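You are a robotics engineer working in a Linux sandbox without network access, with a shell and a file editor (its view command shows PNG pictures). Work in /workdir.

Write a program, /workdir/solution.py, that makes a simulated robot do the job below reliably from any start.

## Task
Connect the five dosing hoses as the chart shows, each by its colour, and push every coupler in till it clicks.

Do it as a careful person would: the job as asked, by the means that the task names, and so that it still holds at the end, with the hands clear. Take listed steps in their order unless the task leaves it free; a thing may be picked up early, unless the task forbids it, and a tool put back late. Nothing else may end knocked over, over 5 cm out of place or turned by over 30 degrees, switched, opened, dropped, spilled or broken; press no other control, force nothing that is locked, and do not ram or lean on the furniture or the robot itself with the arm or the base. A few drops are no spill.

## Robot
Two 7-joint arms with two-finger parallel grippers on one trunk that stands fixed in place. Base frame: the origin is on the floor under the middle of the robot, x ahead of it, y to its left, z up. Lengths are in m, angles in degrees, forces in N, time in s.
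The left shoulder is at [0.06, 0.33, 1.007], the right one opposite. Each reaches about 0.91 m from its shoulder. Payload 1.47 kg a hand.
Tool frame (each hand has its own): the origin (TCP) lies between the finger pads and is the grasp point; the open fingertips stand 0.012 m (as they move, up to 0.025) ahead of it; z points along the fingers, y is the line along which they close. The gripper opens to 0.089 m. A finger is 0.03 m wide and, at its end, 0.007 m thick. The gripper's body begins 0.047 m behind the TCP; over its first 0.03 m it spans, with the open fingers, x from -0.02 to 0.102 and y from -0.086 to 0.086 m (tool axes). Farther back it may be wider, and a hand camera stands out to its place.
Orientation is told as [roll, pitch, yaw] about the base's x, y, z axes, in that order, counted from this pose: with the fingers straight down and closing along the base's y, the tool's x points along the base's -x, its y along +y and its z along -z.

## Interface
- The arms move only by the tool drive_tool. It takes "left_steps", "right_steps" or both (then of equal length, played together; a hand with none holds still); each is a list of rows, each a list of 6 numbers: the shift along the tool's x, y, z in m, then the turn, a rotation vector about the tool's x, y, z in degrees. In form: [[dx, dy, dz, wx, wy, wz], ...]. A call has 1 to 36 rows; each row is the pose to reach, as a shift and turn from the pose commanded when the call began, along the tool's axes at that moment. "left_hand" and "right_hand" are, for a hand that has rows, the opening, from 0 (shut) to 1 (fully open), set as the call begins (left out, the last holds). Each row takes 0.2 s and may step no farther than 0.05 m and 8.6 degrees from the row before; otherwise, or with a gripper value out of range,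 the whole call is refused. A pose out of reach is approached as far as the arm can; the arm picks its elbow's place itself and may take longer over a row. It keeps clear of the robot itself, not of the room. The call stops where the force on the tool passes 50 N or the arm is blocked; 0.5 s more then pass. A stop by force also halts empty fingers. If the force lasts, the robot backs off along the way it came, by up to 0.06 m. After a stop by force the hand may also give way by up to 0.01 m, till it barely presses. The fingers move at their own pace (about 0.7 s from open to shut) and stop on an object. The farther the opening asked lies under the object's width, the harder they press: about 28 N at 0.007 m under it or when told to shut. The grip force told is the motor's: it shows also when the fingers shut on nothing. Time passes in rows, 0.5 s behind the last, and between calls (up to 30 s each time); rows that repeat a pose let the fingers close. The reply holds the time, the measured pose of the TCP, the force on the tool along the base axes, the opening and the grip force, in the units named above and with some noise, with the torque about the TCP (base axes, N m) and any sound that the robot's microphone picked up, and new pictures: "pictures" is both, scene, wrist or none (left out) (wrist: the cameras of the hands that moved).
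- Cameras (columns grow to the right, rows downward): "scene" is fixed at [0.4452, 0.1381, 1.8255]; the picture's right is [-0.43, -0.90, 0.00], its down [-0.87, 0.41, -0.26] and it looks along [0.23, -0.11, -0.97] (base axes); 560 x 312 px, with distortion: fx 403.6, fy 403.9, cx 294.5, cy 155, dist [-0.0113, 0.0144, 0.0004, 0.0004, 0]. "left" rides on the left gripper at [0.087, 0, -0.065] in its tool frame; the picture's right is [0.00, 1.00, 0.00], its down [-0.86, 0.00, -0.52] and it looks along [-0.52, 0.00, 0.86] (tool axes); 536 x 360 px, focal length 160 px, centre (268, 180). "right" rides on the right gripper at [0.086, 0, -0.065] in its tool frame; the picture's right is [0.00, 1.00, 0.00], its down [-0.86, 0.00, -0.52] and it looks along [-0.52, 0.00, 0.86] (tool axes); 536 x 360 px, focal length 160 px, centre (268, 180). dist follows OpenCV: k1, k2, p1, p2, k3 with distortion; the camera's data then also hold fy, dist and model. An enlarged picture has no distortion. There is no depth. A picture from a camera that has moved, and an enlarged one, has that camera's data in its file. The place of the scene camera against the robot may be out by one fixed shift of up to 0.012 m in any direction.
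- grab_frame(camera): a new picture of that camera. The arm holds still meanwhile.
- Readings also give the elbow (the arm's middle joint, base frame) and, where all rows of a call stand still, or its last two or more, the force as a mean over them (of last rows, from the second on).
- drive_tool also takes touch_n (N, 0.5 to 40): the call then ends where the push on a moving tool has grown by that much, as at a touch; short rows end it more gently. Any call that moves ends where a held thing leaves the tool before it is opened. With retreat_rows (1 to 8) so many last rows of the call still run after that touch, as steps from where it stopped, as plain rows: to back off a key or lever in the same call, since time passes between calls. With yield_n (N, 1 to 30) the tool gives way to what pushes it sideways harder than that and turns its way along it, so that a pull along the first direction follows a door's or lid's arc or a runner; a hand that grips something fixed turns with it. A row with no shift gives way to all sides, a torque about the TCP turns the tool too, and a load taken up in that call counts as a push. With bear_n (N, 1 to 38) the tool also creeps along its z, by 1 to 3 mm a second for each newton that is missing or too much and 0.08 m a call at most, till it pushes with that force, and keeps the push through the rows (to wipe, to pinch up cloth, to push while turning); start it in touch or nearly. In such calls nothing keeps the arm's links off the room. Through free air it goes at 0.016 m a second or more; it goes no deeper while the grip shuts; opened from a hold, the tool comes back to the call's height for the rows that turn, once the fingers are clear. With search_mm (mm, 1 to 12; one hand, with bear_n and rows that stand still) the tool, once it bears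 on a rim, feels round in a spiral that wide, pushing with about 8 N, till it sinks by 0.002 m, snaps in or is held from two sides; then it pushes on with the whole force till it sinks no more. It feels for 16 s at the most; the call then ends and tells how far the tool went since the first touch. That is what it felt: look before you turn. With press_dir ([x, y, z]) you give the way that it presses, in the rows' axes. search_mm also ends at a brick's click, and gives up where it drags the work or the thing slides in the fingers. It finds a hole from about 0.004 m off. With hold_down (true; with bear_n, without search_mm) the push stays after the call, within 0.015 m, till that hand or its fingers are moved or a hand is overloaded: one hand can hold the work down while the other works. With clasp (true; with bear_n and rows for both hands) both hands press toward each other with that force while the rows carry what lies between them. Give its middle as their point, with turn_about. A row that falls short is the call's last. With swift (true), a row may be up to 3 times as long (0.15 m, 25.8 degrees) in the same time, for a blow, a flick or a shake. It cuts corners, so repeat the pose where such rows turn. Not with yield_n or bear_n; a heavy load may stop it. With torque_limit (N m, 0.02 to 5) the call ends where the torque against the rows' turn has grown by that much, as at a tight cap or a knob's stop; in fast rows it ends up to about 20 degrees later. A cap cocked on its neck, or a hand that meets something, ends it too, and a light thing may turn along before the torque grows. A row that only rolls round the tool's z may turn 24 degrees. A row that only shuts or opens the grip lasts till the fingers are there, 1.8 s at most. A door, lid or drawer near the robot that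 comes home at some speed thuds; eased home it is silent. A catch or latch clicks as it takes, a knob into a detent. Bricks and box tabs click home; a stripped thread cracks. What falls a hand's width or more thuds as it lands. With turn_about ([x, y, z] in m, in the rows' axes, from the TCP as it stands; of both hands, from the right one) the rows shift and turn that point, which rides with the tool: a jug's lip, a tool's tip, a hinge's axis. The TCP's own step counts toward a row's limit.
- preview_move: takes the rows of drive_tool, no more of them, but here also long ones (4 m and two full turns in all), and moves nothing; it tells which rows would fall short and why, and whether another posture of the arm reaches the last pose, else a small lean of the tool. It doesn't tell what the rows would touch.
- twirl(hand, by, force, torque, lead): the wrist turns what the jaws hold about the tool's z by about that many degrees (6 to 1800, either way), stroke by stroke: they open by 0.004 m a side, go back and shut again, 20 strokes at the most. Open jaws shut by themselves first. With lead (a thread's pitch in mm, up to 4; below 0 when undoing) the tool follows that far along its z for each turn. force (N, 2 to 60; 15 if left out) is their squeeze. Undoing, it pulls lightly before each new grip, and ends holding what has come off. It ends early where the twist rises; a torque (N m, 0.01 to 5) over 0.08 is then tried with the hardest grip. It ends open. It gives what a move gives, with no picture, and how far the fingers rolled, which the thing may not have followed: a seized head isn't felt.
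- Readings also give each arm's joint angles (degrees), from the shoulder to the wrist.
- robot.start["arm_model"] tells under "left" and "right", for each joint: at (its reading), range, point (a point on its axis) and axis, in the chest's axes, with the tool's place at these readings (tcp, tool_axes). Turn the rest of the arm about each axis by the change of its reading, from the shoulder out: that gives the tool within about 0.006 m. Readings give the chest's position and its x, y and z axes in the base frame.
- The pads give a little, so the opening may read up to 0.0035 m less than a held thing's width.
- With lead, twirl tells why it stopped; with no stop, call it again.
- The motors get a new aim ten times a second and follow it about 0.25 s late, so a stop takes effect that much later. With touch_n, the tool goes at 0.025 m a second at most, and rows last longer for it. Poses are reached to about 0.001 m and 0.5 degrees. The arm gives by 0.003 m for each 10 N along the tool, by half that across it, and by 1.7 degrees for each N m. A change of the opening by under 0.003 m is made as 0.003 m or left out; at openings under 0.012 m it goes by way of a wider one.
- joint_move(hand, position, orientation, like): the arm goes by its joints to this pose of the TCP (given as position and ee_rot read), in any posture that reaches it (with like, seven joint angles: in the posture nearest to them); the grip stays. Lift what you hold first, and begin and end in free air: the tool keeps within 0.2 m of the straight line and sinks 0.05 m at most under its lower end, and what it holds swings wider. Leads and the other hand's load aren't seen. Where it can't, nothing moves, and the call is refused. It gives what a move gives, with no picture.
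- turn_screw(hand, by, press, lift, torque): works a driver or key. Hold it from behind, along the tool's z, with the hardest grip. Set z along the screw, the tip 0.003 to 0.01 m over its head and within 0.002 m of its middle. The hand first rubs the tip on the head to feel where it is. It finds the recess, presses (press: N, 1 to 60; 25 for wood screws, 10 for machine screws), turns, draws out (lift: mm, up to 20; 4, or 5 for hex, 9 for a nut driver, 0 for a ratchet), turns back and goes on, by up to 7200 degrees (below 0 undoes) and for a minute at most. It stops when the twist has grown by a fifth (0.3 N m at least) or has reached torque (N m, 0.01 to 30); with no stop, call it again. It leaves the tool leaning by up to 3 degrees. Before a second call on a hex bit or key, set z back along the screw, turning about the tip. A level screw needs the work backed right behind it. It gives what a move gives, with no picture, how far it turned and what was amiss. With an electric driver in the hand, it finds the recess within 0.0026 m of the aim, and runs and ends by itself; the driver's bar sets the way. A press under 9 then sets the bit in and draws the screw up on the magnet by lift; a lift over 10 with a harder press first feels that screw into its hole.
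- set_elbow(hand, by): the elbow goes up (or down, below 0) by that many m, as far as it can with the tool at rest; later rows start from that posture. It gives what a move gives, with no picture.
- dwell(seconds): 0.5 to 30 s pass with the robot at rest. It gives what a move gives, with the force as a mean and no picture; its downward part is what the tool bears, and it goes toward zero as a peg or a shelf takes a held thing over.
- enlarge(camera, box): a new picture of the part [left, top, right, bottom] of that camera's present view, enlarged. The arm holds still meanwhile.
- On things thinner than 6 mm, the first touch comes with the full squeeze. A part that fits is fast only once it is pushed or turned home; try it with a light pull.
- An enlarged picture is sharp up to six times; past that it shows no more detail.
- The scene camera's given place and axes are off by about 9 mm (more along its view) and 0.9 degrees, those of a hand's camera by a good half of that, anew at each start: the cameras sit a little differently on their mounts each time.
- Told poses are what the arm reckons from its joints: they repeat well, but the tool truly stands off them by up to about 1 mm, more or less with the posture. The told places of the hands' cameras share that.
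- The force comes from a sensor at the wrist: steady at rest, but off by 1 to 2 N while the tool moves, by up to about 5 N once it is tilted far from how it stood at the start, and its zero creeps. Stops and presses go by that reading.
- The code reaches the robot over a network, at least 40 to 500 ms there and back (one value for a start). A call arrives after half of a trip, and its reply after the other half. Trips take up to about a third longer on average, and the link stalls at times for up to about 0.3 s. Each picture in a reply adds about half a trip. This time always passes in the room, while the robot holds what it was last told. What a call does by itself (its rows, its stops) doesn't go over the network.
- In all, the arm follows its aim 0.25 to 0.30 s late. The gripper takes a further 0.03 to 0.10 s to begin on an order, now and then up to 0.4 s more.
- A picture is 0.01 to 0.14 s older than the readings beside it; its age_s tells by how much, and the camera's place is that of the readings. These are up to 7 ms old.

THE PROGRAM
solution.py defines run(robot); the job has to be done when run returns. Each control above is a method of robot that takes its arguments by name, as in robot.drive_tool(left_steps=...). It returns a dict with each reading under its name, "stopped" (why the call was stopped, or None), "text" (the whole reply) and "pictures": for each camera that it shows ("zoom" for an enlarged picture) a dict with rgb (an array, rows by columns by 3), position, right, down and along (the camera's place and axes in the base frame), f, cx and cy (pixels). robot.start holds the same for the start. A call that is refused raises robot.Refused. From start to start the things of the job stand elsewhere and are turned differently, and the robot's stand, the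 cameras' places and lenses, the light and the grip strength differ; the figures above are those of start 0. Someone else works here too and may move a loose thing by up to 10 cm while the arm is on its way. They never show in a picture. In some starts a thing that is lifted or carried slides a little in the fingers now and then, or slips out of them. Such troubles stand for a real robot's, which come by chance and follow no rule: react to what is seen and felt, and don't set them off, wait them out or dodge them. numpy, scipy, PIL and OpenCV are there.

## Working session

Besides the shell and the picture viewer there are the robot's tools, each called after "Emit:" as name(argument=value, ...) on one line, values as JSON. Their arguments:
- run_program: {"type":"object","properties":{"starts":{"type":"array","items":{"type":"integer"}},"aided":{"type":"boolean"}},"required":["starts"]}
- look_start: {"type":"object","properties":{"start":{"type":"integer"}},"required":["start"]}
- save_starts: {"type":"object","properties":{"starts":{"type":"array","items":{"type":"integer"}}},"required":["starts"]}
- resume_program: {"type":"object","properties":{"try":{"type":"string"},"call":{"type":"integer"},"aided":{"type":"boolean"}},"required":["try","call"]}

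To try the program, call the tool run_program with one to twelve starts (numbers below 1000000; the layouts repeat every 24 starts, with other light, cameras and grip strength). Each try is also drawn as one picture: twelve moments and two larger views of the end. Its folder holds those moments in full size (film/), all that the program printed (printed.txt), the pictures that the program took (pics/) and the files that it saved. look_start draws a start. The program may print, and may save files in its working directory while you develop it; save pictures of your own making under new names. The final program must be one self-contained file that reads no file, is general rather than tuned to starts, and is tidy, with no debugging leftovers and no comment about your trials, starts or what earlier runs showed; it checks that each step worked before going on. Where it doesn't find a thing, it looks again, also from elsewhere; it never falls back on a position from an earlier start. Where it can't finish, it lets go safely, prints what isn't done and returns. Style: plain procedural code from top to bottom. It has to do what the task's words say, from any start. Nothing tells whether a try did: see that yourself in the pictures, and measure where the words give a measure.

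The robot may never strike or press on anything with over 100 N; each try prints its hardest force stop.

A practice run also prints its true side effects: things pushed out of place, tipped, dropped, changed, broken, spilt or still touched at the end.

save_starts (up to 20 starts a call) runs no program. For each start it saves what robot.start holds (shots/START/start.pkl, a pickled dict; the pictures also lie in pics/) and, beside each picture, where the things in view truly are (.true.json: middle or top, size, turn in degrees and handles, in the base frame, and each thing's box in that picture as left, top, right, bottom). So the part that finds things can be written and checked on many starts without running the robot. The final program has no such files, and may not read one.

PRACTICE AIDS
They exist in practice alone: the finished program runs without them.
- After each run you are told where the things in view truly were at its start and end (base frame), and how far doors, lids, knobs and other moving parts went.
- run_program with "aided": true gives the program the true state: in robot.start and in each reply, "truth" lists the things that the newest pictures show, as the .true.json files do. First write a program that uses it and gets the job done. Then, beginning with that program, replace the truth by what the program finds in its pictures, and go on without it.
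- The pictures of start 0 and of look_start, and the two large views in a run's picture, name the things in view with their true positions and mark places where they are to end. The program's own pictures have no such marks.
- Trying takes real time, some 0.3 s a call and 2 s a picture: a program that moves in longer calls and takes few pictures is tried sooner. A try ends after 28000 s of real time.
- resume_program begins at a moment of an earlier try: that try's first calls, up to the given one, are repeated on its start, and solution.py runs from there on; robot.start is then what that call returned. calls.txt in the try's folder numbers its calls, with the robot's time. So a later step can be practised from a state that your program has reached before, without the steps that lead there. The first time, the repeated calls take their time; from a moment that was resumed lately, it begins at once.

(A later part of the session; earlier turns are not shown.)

Emit:
run_program(starts=[0,1,2,5,6,7,9,11], aided=true)

```text
start 0: the program ran to its end; ended at 939 s after 475 calls; force stops 0; side effects: dose green hose a on the floor; dose green hose b on the floor; dose yellow hose a on the floor; dose yellow hose b on the floor; picture: runs/035_start0/film.png
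truly, at the start (base frame, m): blue dosing hose middle [0.605, 0.061, 0.744]; blue coupler middle [0.601, 0.324, 0.748], turned -29.0 degrees; blue coupler middle [0.609, -0.202, 0.748], turned -26.0 degrees; green dosing hose middle [0.652, -0.264, 0.744]; green coupler middle [0.662, -0.116, 0.748], turned -31.0 degrees; green coupler middle [0.641, -0.411, 0.748], turned -16.0 degrees; red dosing hose middle [0.587, -0.198, 0.744]; red coupler middle [0.578, 0.015, 0.748], turned 6.0 degrees; red coupler middle [0.596, -0.411, 0.748], turned 2.0 degrees; yellow dosing hose middle [0.644, 0.201, 0.744]; yellow coupler middle [0.627, 0.433, 0.748], turned 17.0 degrees; yellow coupler middle [0.662, -0.031, 0.748], turned 34.0 degrees; purple dosing hose middle [0.571, 0.265, 0.744]; purple coupler middle [0.578, 0.438, 0.748], turned -19.0 degrees; purple coupler middle [0.565, 0.092, 0.748], turned -18.0 degrees; rinse aid jerrycan middle [0.769, 0.259, 0.823], turned -88.0 degrees
truly, at the end (base frame, m): blue dosing hose middle [0.638, 0.15, 0.745]; blue coupler middle [0.548, 0.384, 0.748], turned -125.0 degrees; blue coupler middle [0.638, -0.109, 0.748], turned 6.0 degrees; green dosing hose middle [0.645, -0.589, 0.007]; red dosing hose middle [0.649, 0.226, 0.746]; red coupler middle [0.643, 0.438, 0.748], turned -24.0 degrees; red coupler middle [0.679, 0.016, 0.748], turned 175.0 degrees; yellow dosing hose middle [0.506, 0.438, 0.004]; purple dosing hose middle [0.633, 0.05, 0.749]; purple coupler middle [0.588, 0.217, 0.748], turned 15.0 degrees; purple coupler middle [0.669, -0.12, 0.748], turned -167.0 degrees; cutlery polisher stop button middle [0.564, 0.62, 0.77], slid to -0.0 (shut 0.0, open 0.004); cutlery polisher start button middle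 [0.564, 0.7, 0.77], slid to -0.0 (shut 0.0, open 0.004)
truly, parts that move: cutlery polisher stop button slides from 0 (shut) to 4 (open) mm: -0 at the start, -0 to -0 on the way, -0 at the end; cutlery polisher start button slides from 0 (shut) to 4 (open) mm: -0 at the start, -0 to -0 on the way, -0 at the end; cutlery polisher lid turns from 0 (shut) to 97 (open) degrees: -0 at the start, -0 to -0 on the way, -0 at the end

start 1: the program ran to its end; ended at 283 s after 233 calls; force stops 0; side effects: dose red hose a on the floor; dose red hose b on the floor; dose purple hose a on the floor; dose purple hose b on the floor; picture: runs/035_start1/film.png
truly, at the start (base frame, m): blue dosing hose middle [0.614, -0.013, 0.744]; blue coupler middle [0.615, 0.25, 0.748], turned -30.0 degrees; blue coupler middle [0.612, -0.276, 0.748], turned -27.0 degrees; green dosing hose middle [0.649, -0.271, 0.744]; green coupler middle [0.661, -0.124, 0.748], turned -32.0 degrees; green coupler middle [0.635, -0.419, 0.748], turned -17.0 degrees; red dosing hose middle [0.555, -0.197, 0.744]; red coupler middle [0.555, 0.016, 0.748], turned 3.0 degrees; red coupler middle [0.556, -0.41, 0.748], turned 0.0 degrees; yellow dosing hose middle [0.642, 0.183, 0.744]; yellow coupler middle [0.645, 0.416, 0.748], turned 12.0 degrees; yellow coupler middle [0.64, -0.05, 0.748], turned 29.0 degrees; purple dosing hose middle [0.578, 0.27, 0.744]; purple coupler middle [0.578, 0.443, 0.748], turned -23.0 degrees; purple coupler middle [0.578, 0.097, 0.748], turned -24.0 degrees; rinse aid jerrycan middle [0.743, 0.254, 0.823], turned -79.0 degrees
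truly, at the end (base frame, m): blue dosing hose middle [0.613, -0.01, 0.744]; blue coupler middle [0.614, 0.253, 0.748], turned 7.0 degrees; blue coupler middle [0.612, -0.273, 0.748], turned -4.0 degrees; green dosing hose middle [0.649, -0.271, 0.744]; green coupler middle [0.661, -0.124, 0.748], turned -2.0 degrees; green coupler middle [0.635, -0.419, 0.748], turned -17.0 degrees; red dosing hose middle [0.443, -0.072, 0.004]; yellow dosing hose middle [0.778, 0.279, 0.881]; yellow coupler middle [0.731, 0.076, 0.822], turned 163.0 degrees; purple dosing hose middle [0.456, 0.378, 0.004]; cutlery polisher stop button middle [0.564, 0.62, 0.77], slid to -0.0 (shut 0.0, open 0.004); cutlery polisher start button middle [0.564, 0.7, 0.77], slid to -0.0 (shut 0.0, open 0.004)
truly, parts that move: cutlery polisher stop button slides from 0 (shut) to 4 (open) mm: -0 at the start, -0 to -0 on the way, -0 at the end; cutlery polisher start button slides from 0 (shut) to 4 (open) mm: -0 at the start, -0 to -0 on the way, -0 at the end; cutlery polisher lid turns from 0 (shut) to 97 (open) degrees: -0 at the start, -0 to -0 on the way, -0 at the end

start 2: the program ran to its end; ended at 639 s after 470 calls; force stops 0; side effects: dose green hose a on the floor; dose green hose b on the floor; dose red hose a on the floor; dose red hose b on the floor; dose yellow hose a is still touched; dose yellow hose is still touched; picture: runs/035_start2/film.png
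truly, at the start (base frame, m): blue dosing hose middle [0.602, -0.014, 0.744]; blue coupler middle [0.602, 0.249, 0.748], turned -30.0 degrees; blue coupler middle [0.601, -0.277, 0.748], turned -27.0 degrees; green dosing hose middle [0.641, -0.312, 0.744]; green coupler middle [0.647, -0.165, 0.748], turned -30.0 degrees; green coupler middle [0.634, -0.46, 0.748], turned -15.0 degrees; red dosing hose middle [0.57, -0.26, 0.744]; red coupler middle [0.572, -0.047, 0.748], turned 3.0 degrees; red coupler middle [0.567, -0.473, 0.748], turned -1.0 degrees; yellow dosing hose middle [0.626, 0.156, 0.744]; yellow coupler middle [0.62, 0.389, 0.748], turned 14.0 degrees; yellow coupler middle [0.632, -0.077, 0.748], turned 31.0 degrees; purple dosing hose middle [0.568, 0.204, 0.744]; purple coupler middle [0.577, 0.376, 0.748], turned -19.0 degrees; purple coupler middle [0.56, 0.031, 0.748], turned -19.0 degrees
truly, at the end (base frame, m): blue dosing hose middle [0.646, 0.01, 0.778]; blue coupler middle [0.544, 0.247, 0.748], turned 29.0 degrees; blue coupler middle [0.747, -0.227, 0.808], turned -146.0 degrees; green dosing hose middle [0.477, -0.639, 0.007]; red dosing hose middle [0.327, 0.671, 0.006]; yellow dosing hose middle [0.674, 0.202, 0.78]; yellow coupler middle [0.608, 0.398, 0.794], turned -14.0 degrees; yellow coupler middle [0.654, -0.021, 0.748], turned 151.0 degrees; purple dosing hose middle [0.684, -0.269, 0.749]; purple coupler middle [0.675, -0.096, 0.748], turned 3.0 degrees; purple coupler middle [0.692, -0.442, 0.748], turned -171.0 degrees; detergent jerrycan middle [0.767, 0.343, 0.823], turned -86.0 degrees; cutlery polisher stop button middle [0.564, 0.57, 0.77], slid to -0.0 (shut 0.0, open 0.004); cutlery polisher start button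 middle [0.564, 0.65, 0.77], slid to -0.0 (shut 0.0, open 0.004); rinse aid jerrycan middle [0.826, 0.21, 0.823], turned -92.0 degrees; cutlery polisher lid middle [0.753, 0.708, 0.889], turned to -0.0 degrees (shut 0.0, open 97.0)
truly, parts that move: cutlery polisher stop button slides from 0 (shut) to 4 (open) mm: -0 at the start, -0 to -0 on the way, -0 at the end; cutlery polisher start button slides from 0 (shut) to 4 (open) mm: -0 at the start, -0 to -0 on the way, -0 at the end; cutlery polisher lid turns from 0 (shut) to 97 (open) degrees: -0 at the start, -0 to -0 on the way, -0 at the end
^^^^^^^^^^^^^^^^^^^^^^^^^^^^^^^^^^^^^^^^^^^^^^^^^^^^^^^
  File "solution.py", line 280, in hop
    raise RuntimeError('no clear way for the %s arm' % hand)
RuntimeError: no clear way for the left arm

start 5: the program ran to its end; ended at 701 s after 479 calls; force stops 0; side effects: dose green hose a on the floor; dose green hose b on the floor; dose red hose a on the floor; dose red hose b on the floor; dose purple hose a on the floor; dose purple hose b on the floor; picture: runs/035_start5/film.png
truly, at the start (base frame, m): blue dosing hose middle [0.614, -0.103, 0.744]; blue coupler middle [0.607, 0.16, 0.748], turned -28.0 degrees; blue coupler middle [0.62, -0.366, 0.748], turned -26.0 degrees; green dosing hose middle [0.643, -0.315, 0.744]; green coupler middle [0.647, -0.167, 0.748], turned -29.0 degrees; green coupler middle [0.638, -0.463, 0.748], turned -14.0 degrees; red dosing hose middle [0.578, -0.247, 0.744]; red coupler middle [0.566, -0.034, 0.748], turned 7.0 degrees; red coupler middle [0.59, -0.459, 0.748], turned 3.0 degrees; yellow dosing hose middle [0.625, 0.173, 0.744]; yellow coupler middle [0.617, 0.406, 0.748], turned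 15.0 degrees; yellow coupler middle [0.634, -0.06, 0.748], turned 31.0 degrees; purple dosing hose middle [0.567, 0.225, 0.744]; purple coupler middle [0.573, 0.398, 0.748], turned -19.0 degrees; purple coupler middle [0.561, 0.052, 0.748], turned -18.0 degrees
truly, at the end (base frame, m): blue dosing hose middle [0.602, -0.048, 0.744]; blue coupler middle [0.593, 0.214, 0.748], turned 39.0 degrees; blue coupler middle [0.62, -0.311, 0.748], turned 16.0 degrees; green dosing hose middle [0.799, -0.676, 0.007]; green coupler middle [0.738, -0.542, 0.008], turned 24.0 degrees; green coupler middle [0.823, -0.815, 0.008], turned 168.0 degrees; red dosing hose middle [0.411, 0.446, 0.006]; yellow dosing hose middle [0.642, 0.138, 0.744]; yellow coupler middle [0.624, 0.37, 0.748], turned -96.0 degrees; yellow coupler middle [0.653, -0.095, 0.748], turned 19.0 degrees; purple dosing hose middle [0.405, -0.24, 0.007]; purple coupler middle [0.478, -0.397, 0.009], turned 112.0 degrees; cutlery polisher stop button middle [0.564, 0.57, 0.77], slid to -0.0 (shut 0.0, open 0.004); cutlery polisher start button middle [0.564, 0.65, 0.77], slid to -0.0 (shut 0.0, open 0.004)
truly, parts that move: cutlery polisher stop button slides from 0 (shut) to 4 (open) mm: -0 at the start, -0 to -0 on the way, -0 at the end; cutlery polisher start button slides from 0 (shut) to 4 (open) mm: -0 at the start, -0 to -0 on the way, -0 at the end; cutlery polisher lid turns from 0 (shut) to 97 (open) degrees: -0 at the start, -0 to -0 on the way, -0 at the end

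start 6: the program ran to its end; ended at 789 s after 587 calls; force stops 0; side effects: dose green hose a on the floor; dose green hose b on the floor; picture: runs/035_start6/film.png
truly, at the start (base frame, m): blue dosing hose middle [0.6, 0.049, 0.744]; blue coupler middle [0.599, 0.312, 0.748], turned -29.0 degrees; blue coupler middle [0.6, -0.214, 0.748], turned -27.0 degrees; green dosing hose middle [0.662, -0.295, 0.744]; green coupler middle [0.664, -0.147, 0.748], turned -28.0 degrees; green coupler middle [0.658, -0.443, 0.748], turned -13.0 degrees; red dosing hose middle [0.572, -0.2, 0.744]; red coupler middle [0.561, 0.012, 0.748], turned 6.0 degrees; red coupler middle [0.584, -0.413, 0.748], turned 3.0 degrees; yellow dosing hose middle [0.646, 0.23, 0.744]; yellow coupler middle [0.635, 0.463, 0.748], turned 16.0 degrees; yellow coupler middle [0.658, -0.003, 0.748], turned 32.0 degrees; purple dosing hose middle [0.571, 0.276, 0.744]; purple coupler middle [0.584, 0.448, 0.748], turned -21.0 degrees; purple coupler middle [0.559, 0.103, 0.748], turned -20.0 degrees; rinse aid jerrycan middle [0.743, 0.246, 0.823], turned -84.0 degrees
truly, at the end (base frame, m): blue dosing hose middle [0.588, 0.049, 0.744]; blue coupler middle [0.585, 0.312, 0.748], turned 35.0 degrees; blue coupler middle [0.587, -0.214, 0.748], turned 152.0 degrees; green dosing hose middle [0.768, -0.662, 0.007]; red dosing hose middle [0.601, -0.126, 0.747]; red coupler middle [0.602, 0.087, 0.748], turned -4.0 degrees; red coupler middle [0.59, -0.338, 0.748], turned 178.0 degrees; yellow dosing hose middle [0.669, 0.263, 0.847]; yellow coupler middle [0.636, 0.452, 0.762], turned 3.0 degrees; yellow coupler middle [0.681, 0.089, 0.764], turned -170.0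 degrees; purple dosing hose middle [0.615, -0.145, 0.747]; purple coupler middle [0.614, 0.027, 0.748], turned 35.0 degrees; purple coupler middle [0.609, -0.317, 0.749], turned -90.0 degrees; cutlery polisher stop button middle [0.564, 0.62, 0.77], slid to -0.0 (shut 0.0, open 0.004); cutlery polisher start button middle [0.564, 0.7, 0.77], slid to -0.0 (shut 0.0, open 0.004)
truly, parts that move: cutlery polisher stop button slides from 0 (shut) to 4 (open) mm: -0 at the start, -0 to -0 on the way, -0 at the end; cutlery polisher start button slides from 0 (shut) to 4 (open) mm: -0 at the start, -0 to -0 on the way, -0 at the end; cutlery polisher lid turns from 0 (shut) to 97 (open) degrees: -0 at the start, -0 to -0 on the way, -0 at the end

start 7: the program ran to its end; ended at 793 s after 548 calls; force stops 0; side effects: dose green hose a on the floor; dose green hose b on the floor; picture: runs/035_start7/film.png
truly, at the start (base frame, m): blue dosing hose middle [0.615, 0.029, 0.744]; blue coupler middle [0.604, 0.292, 0.748], turned -27.0 degrees; blue coupler middle [0.624, -0.233, 0.748], turned -25.0 degrees; green dosing hose middle [0.664, -0.241, 0.744]; green coupler middle [0.656, -0.093, 0.748], turned -24.0 degrees; green coupler middle [0.671, -0.389, 0.748], turned -9.0 degrees; red dosing hose middle [0.571, -0.148, 0.744]; red coupler middle [0.566, 0.065, 0.748], turned 5.0 degrees; red coupler middle [0.575, -0.361, 0.748], turned 1.0 degrees; yellow dosing hose middle [0.643, 0.217, 0.744]; yellow coupler middle [0.628, 0.449, 0.748], turned 17.0 degrees; yellow coupler middle [0.658, -0.016, 0.748], turned 33.0 degrees; purple dosing hose middle [0.562, 0.334, 0.744]; purple coupler middle [0.56, 0.507, 0.748], turned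 -16.0 degrees; purple coupler middle [0.564, 0.161, 0.748], turned -15.0 degrees; rinse aid jerrycan middle [0.734, 0.32, 0.823], turned -91.0 degrees
truly, at the end (base frame, m): blue dosing hose middle [0.587, 0.184, 0.744]; blue coupler middle [0.636, 0.443, 0.75], turned -105.0 degrees; blue coupler middle [0.542, -0.075, 0.749], turned -99.0 degrees; green dosing hose middle [0.348, -0.352, 0.005]; red dosing hose middle [0.673, -0.137, 0.745]; red coupler middle [0.671, 0.076, 0.748], turned -94.0 degrees; red coupler middle [0.686, -0.35, 0.75], turned -87.0 degrees; yellow dosing hose middle [0.631, 0.296, 0.829]; yellow coupler middle [0.694, 0.458, 0.763], turned 140.0 degrees; yellow coupler middle [0.576, 0.1, 0.753], turned -6.0 degrees; purple dosing hose middle [0.644, -0.099, 0.746]; purple coupler middle [0.601, 0.066, 0.748], turned -64.0 degrees; purple coupler middle [0.664, -0.271, 0.749], turned -84.0 degrees; cutlery polisher stop button middle [0.564, 0.67, 0.77], slid to -0.0 (shut 0.0, open 0.004); cutlery polisher start button middle [0.564, 0.75, 0.77], slid to -0.0 (shut 0.0, open 0.004)
truly, parts that move: cutlery polisher stop button slides from 0 (shut) to 4 (open) mm: -0 at the start, -0 to -0 on the way, -0 at the end; cutlery polisher start button slides from 0 (shut) to 4 (open) mm: -0 at the start, -0 to -0 on the way, -0 at the end

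start 9: the program ran to its end; ended at 530 s after 321 calls; force stops 0; side effects: dose green hose a on the floor; dose red hose a on the floor; dose red hose b on the floor; dose purple hose a on the floor; dose purple hose b on the floor; picture: runs/035_start9/film.png
truly, at the start (base frame, m): blue dosing hose middle [0.618, 0.107, 0.744]; blue coupler middle [0.614, 0.37, 0.748], turned 1.0 degrees; blue coupler middle [0.62, -0.156, 0.748], turned -25.0 degrees; green dosing hose middle [0.662, -0.19, 0.744]; green coupler middle [0.659, -0.042, 0.748], turned -26.0 degrees; green coupler middle [0.663, -0.338, 0.748], turned -11.0 degrees; red dosing hose middle [0.599, -0.093, 0.744]; red coupler middle [0.574, 0.119, 0.748], turned 10.0 degrees; red coupler middle [0.624, -0.304, 0.748], turned 7.0 degrees; yellow dosing hose middle [0.629, 0.309, 0.744]; yellow coupler middle [0.629, 0.542, 0.748], turned 7.0 degrees; yellow coupler middle [0.631, 0.076, 0.748], turned 26.0 degrees; purple dosing hose middle [0.574, 0.392, 0.744]; purple coupler middle [0.583, 0.564, 0.748], turned -20.0 degrees; purple coupler middle [0.565, 0.219, 0.748], turned -19.0 degrees
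truly, at the end (base frame, m): blue dosing hose middle [0.636, 0.144, 0.746]; blue coupler middle [0.57, 0.391, 0.749], turned -138.0 degrees; blue coupler middle [0.625, -0.113, 0.749], turned -13.0 degrees; green dosing hose middle [0.588, -0.449, 0.09]; red dosing hose middle [0.741, -0.547, 0.005]; red coupler middle [0.767, -0.757, 0.009], turned 90.0 degrees; red coupler middle [0.675, -0.347, 0.009], turned 115.0 degrees; yellow dosing hose middle [0.677, 0.297, 0.779]; yellow coupler middle [0.733, 0.476, 0.896], turned 6.0 degrees; yellow coupler middle [0.639, 0.076, 0.749], turned 169.0 degrees; purple dosing hose middle [0.392, 0.316, 0.007]; cutlery polisher stop button middle [0.564, 0.72, 0.77], slid to -0.0 (shut 0.0, open 0.004); cutlery polisher start button middle [0.564, 0.8, 0.77], slid to -0.0 (shut 0.0, open 0.004)
truly, parts that move: cutlery polisher stop button slides from 0 (shut) to 4 (open) mm: -0 at the start, -0 to -0 on the way, -0 at the end; cutlery polisher start button slides from 0 (shut) to 4 (open) mm: -0 at the start, -0 to -0 on the way, -0 at the end

start 11: the program ran to its end; ended at 1014 s after 605 calls; force stops 0; side effects: none; picture: runs/035_start11/film.png
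truly, at the start (base frame, m): blue dosing hose middle [0.667, 0.033, 0.744]; blue coupler middle [0.691, 0.295, 0.748], turned 18.0 degrees; blue coupler middle [0.67, -0.229, 0.748], turned 39.0 degrees; green dosing hose middle [0.668, -0.293, 0.744]; green coupler middle [0.648, -0.146, 0.748], turned 14.0 degrees; green coupler middle [0.695, -0.439, 0.748], turned 27.0 degrees; red dosing hose middle [0.577, -0.231, 0.744]; red coupler middle [0.574, -0.018, 0.748], turned 4.0 degrees; red coupler middle [0.58, -0.444, 0.748], turned 1.0 degrees; yellow dosing hose middle [0.631, 0.231, 0.744]; yellow coupler middle [0.623, 0.463, 0.748], turned 15.0 degrees; yellow coupler middle [0.639, -0.002, 0.748], turned 32.0 degrees; purple dosing hose middle [0.566, 0.275, 0.744]; purple coupler middle [0.57, 0.448, 0.748], turned -18.0 degrees; purple coupler middle [0.563, 0.102, 0.748], turned -17.0 degrees
truly, at the end (base frame, m): blue dosing hose middle [0.685, 0.14, 0.782]; blue coupler middle [0.674, 0.391, 0.751], turned -73.0 degrees; blue coupler middle [0.665, -0.114, 0.748], turned -95.0 degrees; green dosing hose middle [0.638, -0.319, 0.747]; green coupler middle [0.612, -0.173, 0.748], turned 10.0 degrees; green coupler middle [0.63, -0.463, 0.748], turned 162.0 degrees; red dosing hose middle [0.669, -0.094, 0.754]; red coupler middle [0.677, 0.118, 0.748], turned -10.0 degrees; red coupler middle [0.678, -0.306, 0.748], turned -174.0 degrees; yellow dosing hose middle [0.621, 0.201, 0.746]; yellow coupler middle [0.643, 0.433, 0.748], turned -6.0 degrees; yellow coupler middle [0.623, -0.031, 0.748], turned -174.0 degrees; purple dosing hose middle [0.612, -0.149, 0.748]; purple coupler middle [0.573, 0.019, 0.749], turned 6.0 degrees; purple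 coupler middle [0.625, -0.32, 0.748], turned 179.0 degrees; cutlery polisher stop button middle [0.564, 0.62, 0.77], slid to -0.0 (shut 0.0, open 0.004)
truly, parts that move: cutlery polisher stop button slides from 0 (shut) to 4 (open) mm: -0 at the start, -0 to -0 on the way, -0 at the end
```

```bash
cd /workdir; grep -h EVENT runs/035_start*/log.txt | cut -c8- | sed 's/EVENT //; s/[][(),'"'"']//g' | sort | awk '{printf "%s;", $0} END{print ""}' | fold -w 4000
```

```text
A blue socket 0.0 0.38 0.576 0.335 0.748 0.722 -0.159 0.819;A blue socket 0.0 0.69 0.718 0.356 0.899 0.554 -0.073 0.75;A blue stop 0.0163 0.68 0.569 0.389 0.749 0.622 -0.11 0.748;A blue stop 0.0167 0.68 0.593 0.212 0.748 0.629 -0.311 0.748;A green socket 0.0 0.0 0.625 -0.19 0.748 0.688 -0.479 0.748;A green socket 0.0 0.0 0.941 -0.416 0.751 0.663 -0.409 0.785;A green stop 0.0159 -0.0 0.635 -0.096 0.749 0.632 -0.389 0.749;A green stop 0.016 -0.0 0.818 -0.294 0.753 0.62 -0.492 0.752;A green stop 0.0161 -0.0 0.614 -0.161 0.748 0.627 -0.454 0.75;A green stop 0.0164 -0.0 0.45 -0.458 0.008 0.262 -0.236 0.009;A purple None ;A purple None 0.587 0.218 0.748 0.664 -0.119 0.748;A purple None 0.608 0.004 0.749 0.663 -0.338 0.749;A purple None 0.614 0.027 0.748 0.609 -0.317 0.749;A purple None 0.614 0.027 0.748 0.609 -0.317 0.749;A purple socket 0.0 0.14 0.583 -0.083 0.748 0.682 -0.412 0.748;A purple socket 0.0164 0.31 0.604 0.038 0.748 0.662 -0.302 0.748;A purple stop 0.0 0.14 0.578 -0.023 0.748 0.679 -0.352 0.748;A purple stop 0.0 0.14 0.592 0.03 0.748 0.679 -0.304 0.748;A purple stop 0.0 0.14 0.61 0.05 0.748 0.622 -0.295 0.748;A purple stop 0.0 0.31 0.619 -0.146 0.748 0.7 -0.482 0.748;A red None 0.637 0.372 0.748 0.679 -0.052 0.748;A red None 0.644 0.438 0.748 0.679 0.015 0.748;A red None 0.645 0.437 0.748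 0.679 0.014 0.748;A red socket 0.0 0.47 0.642 0.218 0.758 0.651 -0.208 0.748;A red socket 0.0 0.47 0.664 0.117 0.748 0.594 -0.299 0.748;A red socket 0.0163 0.47 0.616 0.145 0.748 0.651 -0.279 0.749;A red socket 0.0165 0.47 0.63 0.202 0.748 0.674 -0.22 0.748;A red stop 0.0 0.47 0.63 0.095 0.749 0.69 -0.326 0.748;A red stop 0.0 0.47 0.671 0.076 0.748 0.686 -0.35 0.75;A red stop 0.016 0.19 0.618 0.169 0.749 0.565 -0.251 0.749;A red stop 0.0161 0.19 0.67 0.167 0.749 0.604 -0.254 0.748;A yellow socket 0.0 0.54 0.731 0.076 0.822;A yellow socket 0.0 0.81 0.764 0.422 0.883 0.645 0.009 0.754;A yellow socket 0.0165 0.82 0.64 0.45 0.748 0.666 -0.013 0.748;A yellow stop 0.0 0.82 0.697 0.453 0.75 0.621 -0.005 0.748;A yellow stop 0.0 0.82 0.72 0.476 0.899 0.637 0.082 0.749;A yellow stop 0.0055 0.81 0.607 0.42 0.751 0.625 -0.04 0.748;A yellow stop 0.016 0.81 0.605 0.429 0.748 0.641 -0.034 0.748;A yellow stop 0.016 0.81 0.624 0.37 0.748 0.653 -0.095 0.748;A yellow stop 0.0161 0.8 0.606 0.369 0.748 0.622 -0.096 0.748;A yellow stop 0.0161 0.82 0.643 0.433 0.748 0.623 -0.031 0.748;B blue None 0.584 0.271 0.748 0.602 -0.255 0.748;B blue socket 0.0161 0.68 0.571 0.326 0.749 0.629 -0.164 0.748;B blue socket 0.0163 0.68 0.662 0.389 0.75 0.664 -0.115 0.75;B blue socket 0.0165 0.67 0.55 0.349 0.749 0.641 -0.129 0.749;B blue stop 0.0159 0.68 0.552 0.395 0.749 0.627 -0.079 0.748;B blue stop 0.0164 0.68 0.552 0.248 0.749 0.742 -0.228 0.804;B green None 0.655 -0.098 0.748 0.649 -0.394 0.748;B green socket 0.0 -0.0 0.568 -0.566 0.013 0.618 -0.347 0.198;B green socket 0.0 -0.0 0.65 -0.261 0.748 0.697 -0.553 0.746;B green socket 0.0 -0.0 0.738 -0.542 0.008 0.823 -0.815 0.008;B green socket 0.0 -0.0 0.958 -0.501 0.748 0.667 -0.492 0.749;B green socket 0.0 0.0 0.587 -0.725 0.008 0.695 -0.45 0.01;B green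 socket 0.0 0.0 0.803 -0.31 0.752 0.678 -0.555 0.74;B green socket 0.0161 -0.0 0.652 -0.25 0.748 0.69 -0.541 0.748;B green socket 0.0169 -0.0 0.345 -0.705 0.008 0.615 -0.604 0.008;B green stop 0.0 0.0 0.835 -0.787 0.01;B green stop 0.0171 -0.0 0.673 -0.229 0.748 0.731 -0.516 0.748;B purple None 0.56 0.127 0.748 0.668 -0.202 0.748;B purple None 0.58 -0.007 0.748 0.687 -0.336 0.748;B purple None 0.585 -0.006 0.748 0.632 -0.348 0.748;B purple None 0.588 0.217 0.748 0.668 -0.12 0.748;B purple socket 0.0 0.14 0.578 -0.07 0.748 0.694 -0.396 0.748;B purple socket 0.0 0.14 0.597 -0.027 0.748 0.687 -0.361 0.749;B purple socket 0.0 0.31 0.586 0.023 0.748 0.624 -0.319 0.748;B purple socket 0.0051 0.31 0.614 0.028 0.748 0.609 -0.317 0.748;B purple socket 0.0052 0.14 0.369 0.487 0.008;B purple socket 0.0167 0.31 0.56 0.0 0.749 0.678 -0.323 0.748;B purple stop 0.0 0.14 0.606 0.004 0.7
49 0.664 -0.337 0.749;B purple stop 0.0057 0.14 0.478 -0.397 0.009 0.322 -0.088 0.008;B purple stop 0.0159 0.31 0.609 -0.057 0.748 0.688 -0.392 0.748;B purple stop 0.0161 0.31 0.601 -0.032 0.748 0.674 -0.362 0.753;B red None 0.637 0.372 0.748 0.67 -0.053 0.748;B red None 0.643 0.438 0.748 0.679 0.016 0.748;B red socket 0.0 0.19 0.6 0.084 0.748 0.618 -0.341 0.748;B red socket 0.0 0.19 0.609 0.078 0.749 0.585 -0.343 0.748;B red socket 0.0 0.47 0.608 0.231 0.756 0.58 -0.194 0.748;B red socket 0.0161 0.47 0.471 0.538 0.009 0.135 0.742 0.03;B red socket 0.0163 0.47 0.591 0.331 0.009 0.229 0.556 0.008;B red socket 0.0164 0.47 0.497 -0.276 0.008;B red stop 0.0163 0.19 0.756 -0.757 0.009 0.667 -0.351 0.009;B red stop 0.0163 0.47 0.56 0.2 0.748 0.678 -0.185 0.748;B yellow None 0.682 0.46 0.766 0.596 0.09 0.752;B yellow socket 0.0 0.82 0.678 0.475 0.764 0.648 0.109 0.757;B yellow socket 0.016 0.81 0.636 0.452 0.762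 0.681 0.089 0.764;B yellow stop 0.0 0.82 0.685 0.464 0.751 0.63 0.002 0.748;B yellow stop 0.0161 0.82 0.719 0.35 0.008 0.301 0.549 0.008;
```

```bash
cd /workdir && ls src dev && cat dev/mk.sh && grep -n "unsure\|S.get('B')\|0.7 \* draw\|draw \* Z" src/*.py && wc -l src/*.py
```

```text
dev:
aid.py
base.py
bow_body.txt
cal.py
cal0.pkl
cal15.pkl
cal23.pkl
cal9.pkl
drop.py
drop2.py
e1.py
e2.py
e3.py
e4.py
e5.py
e6.py
e7.py
e8.py
e80.py
e81.py
e82.py
edge.py
exp1.py
fake.py
free.pkl
freefit.pkl
held.pkl
hook.py
kin.py
kin2.py
lib.py
mk.sh
mont.py
o.png
res.py
res_body.py
show.sh
src_017
src_021
src_022
src_024
src_old
sub.py
t1.py
t10.py
t11.py
t12.py
t13.py
t14.py
t15.py
t16.py
t17.py
t2.py
t20.py
t21.py
t22.py
t23.py
t24.py
t25.py
t26.py
t27.py
t28.py
t29.py
t3.py
t30.py
t31.py
t32.py
t4.py
t40.py
t41.py
t42.py
t43.py
t44.py
t45.py
t46.py
t47.py
t48.py
t5.py
t50.py
t51.py
t52.py
t53.py
t54.py
t55.py
t56.py
t57.py
t58.py
t59.py
t6.py
t60.py
t61.py
t62.py
t63.py
t64.py
t65.py
t66.py
t7.py
t70.py
t71.py
t72.py
t8.py
t9.py
util.py
x1.py
x2.py
x3.py
y1.py

src:
a_head.py
b_move.py
c_see.py
d_task.py
e_act.py
f_run.py
#!/bin/bash
cd /workdir; cat src/a_head.py src/b_move.py src/c_see.py src/d_task.py src/e_act.py src/f_run.py "$@" > solution.py; python3 -c "import ast;ast.parse(open('solution.py').read())"
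src/e_act.py:170:def put_down(hand, colour, index, pictures, draw, unsure=False):
src/e_act.py:179:        if unsure and S.get('B'):
src/e_act.py:182:    glide(hand, tool_pose(hand)[0] + (0.02 if unsure and S.get('B') else 0.7 * draw) * Z - max(0, centre[0] - S['foot'][0] + 0.08) * X, stride=0.02)
  154 src/a_head.py
  169 src/b_move.py
  448 src/c_see.py
  182 src/d_task.py
  385 src/e_act.py
  136 src/f_run.py
 1474 total
```

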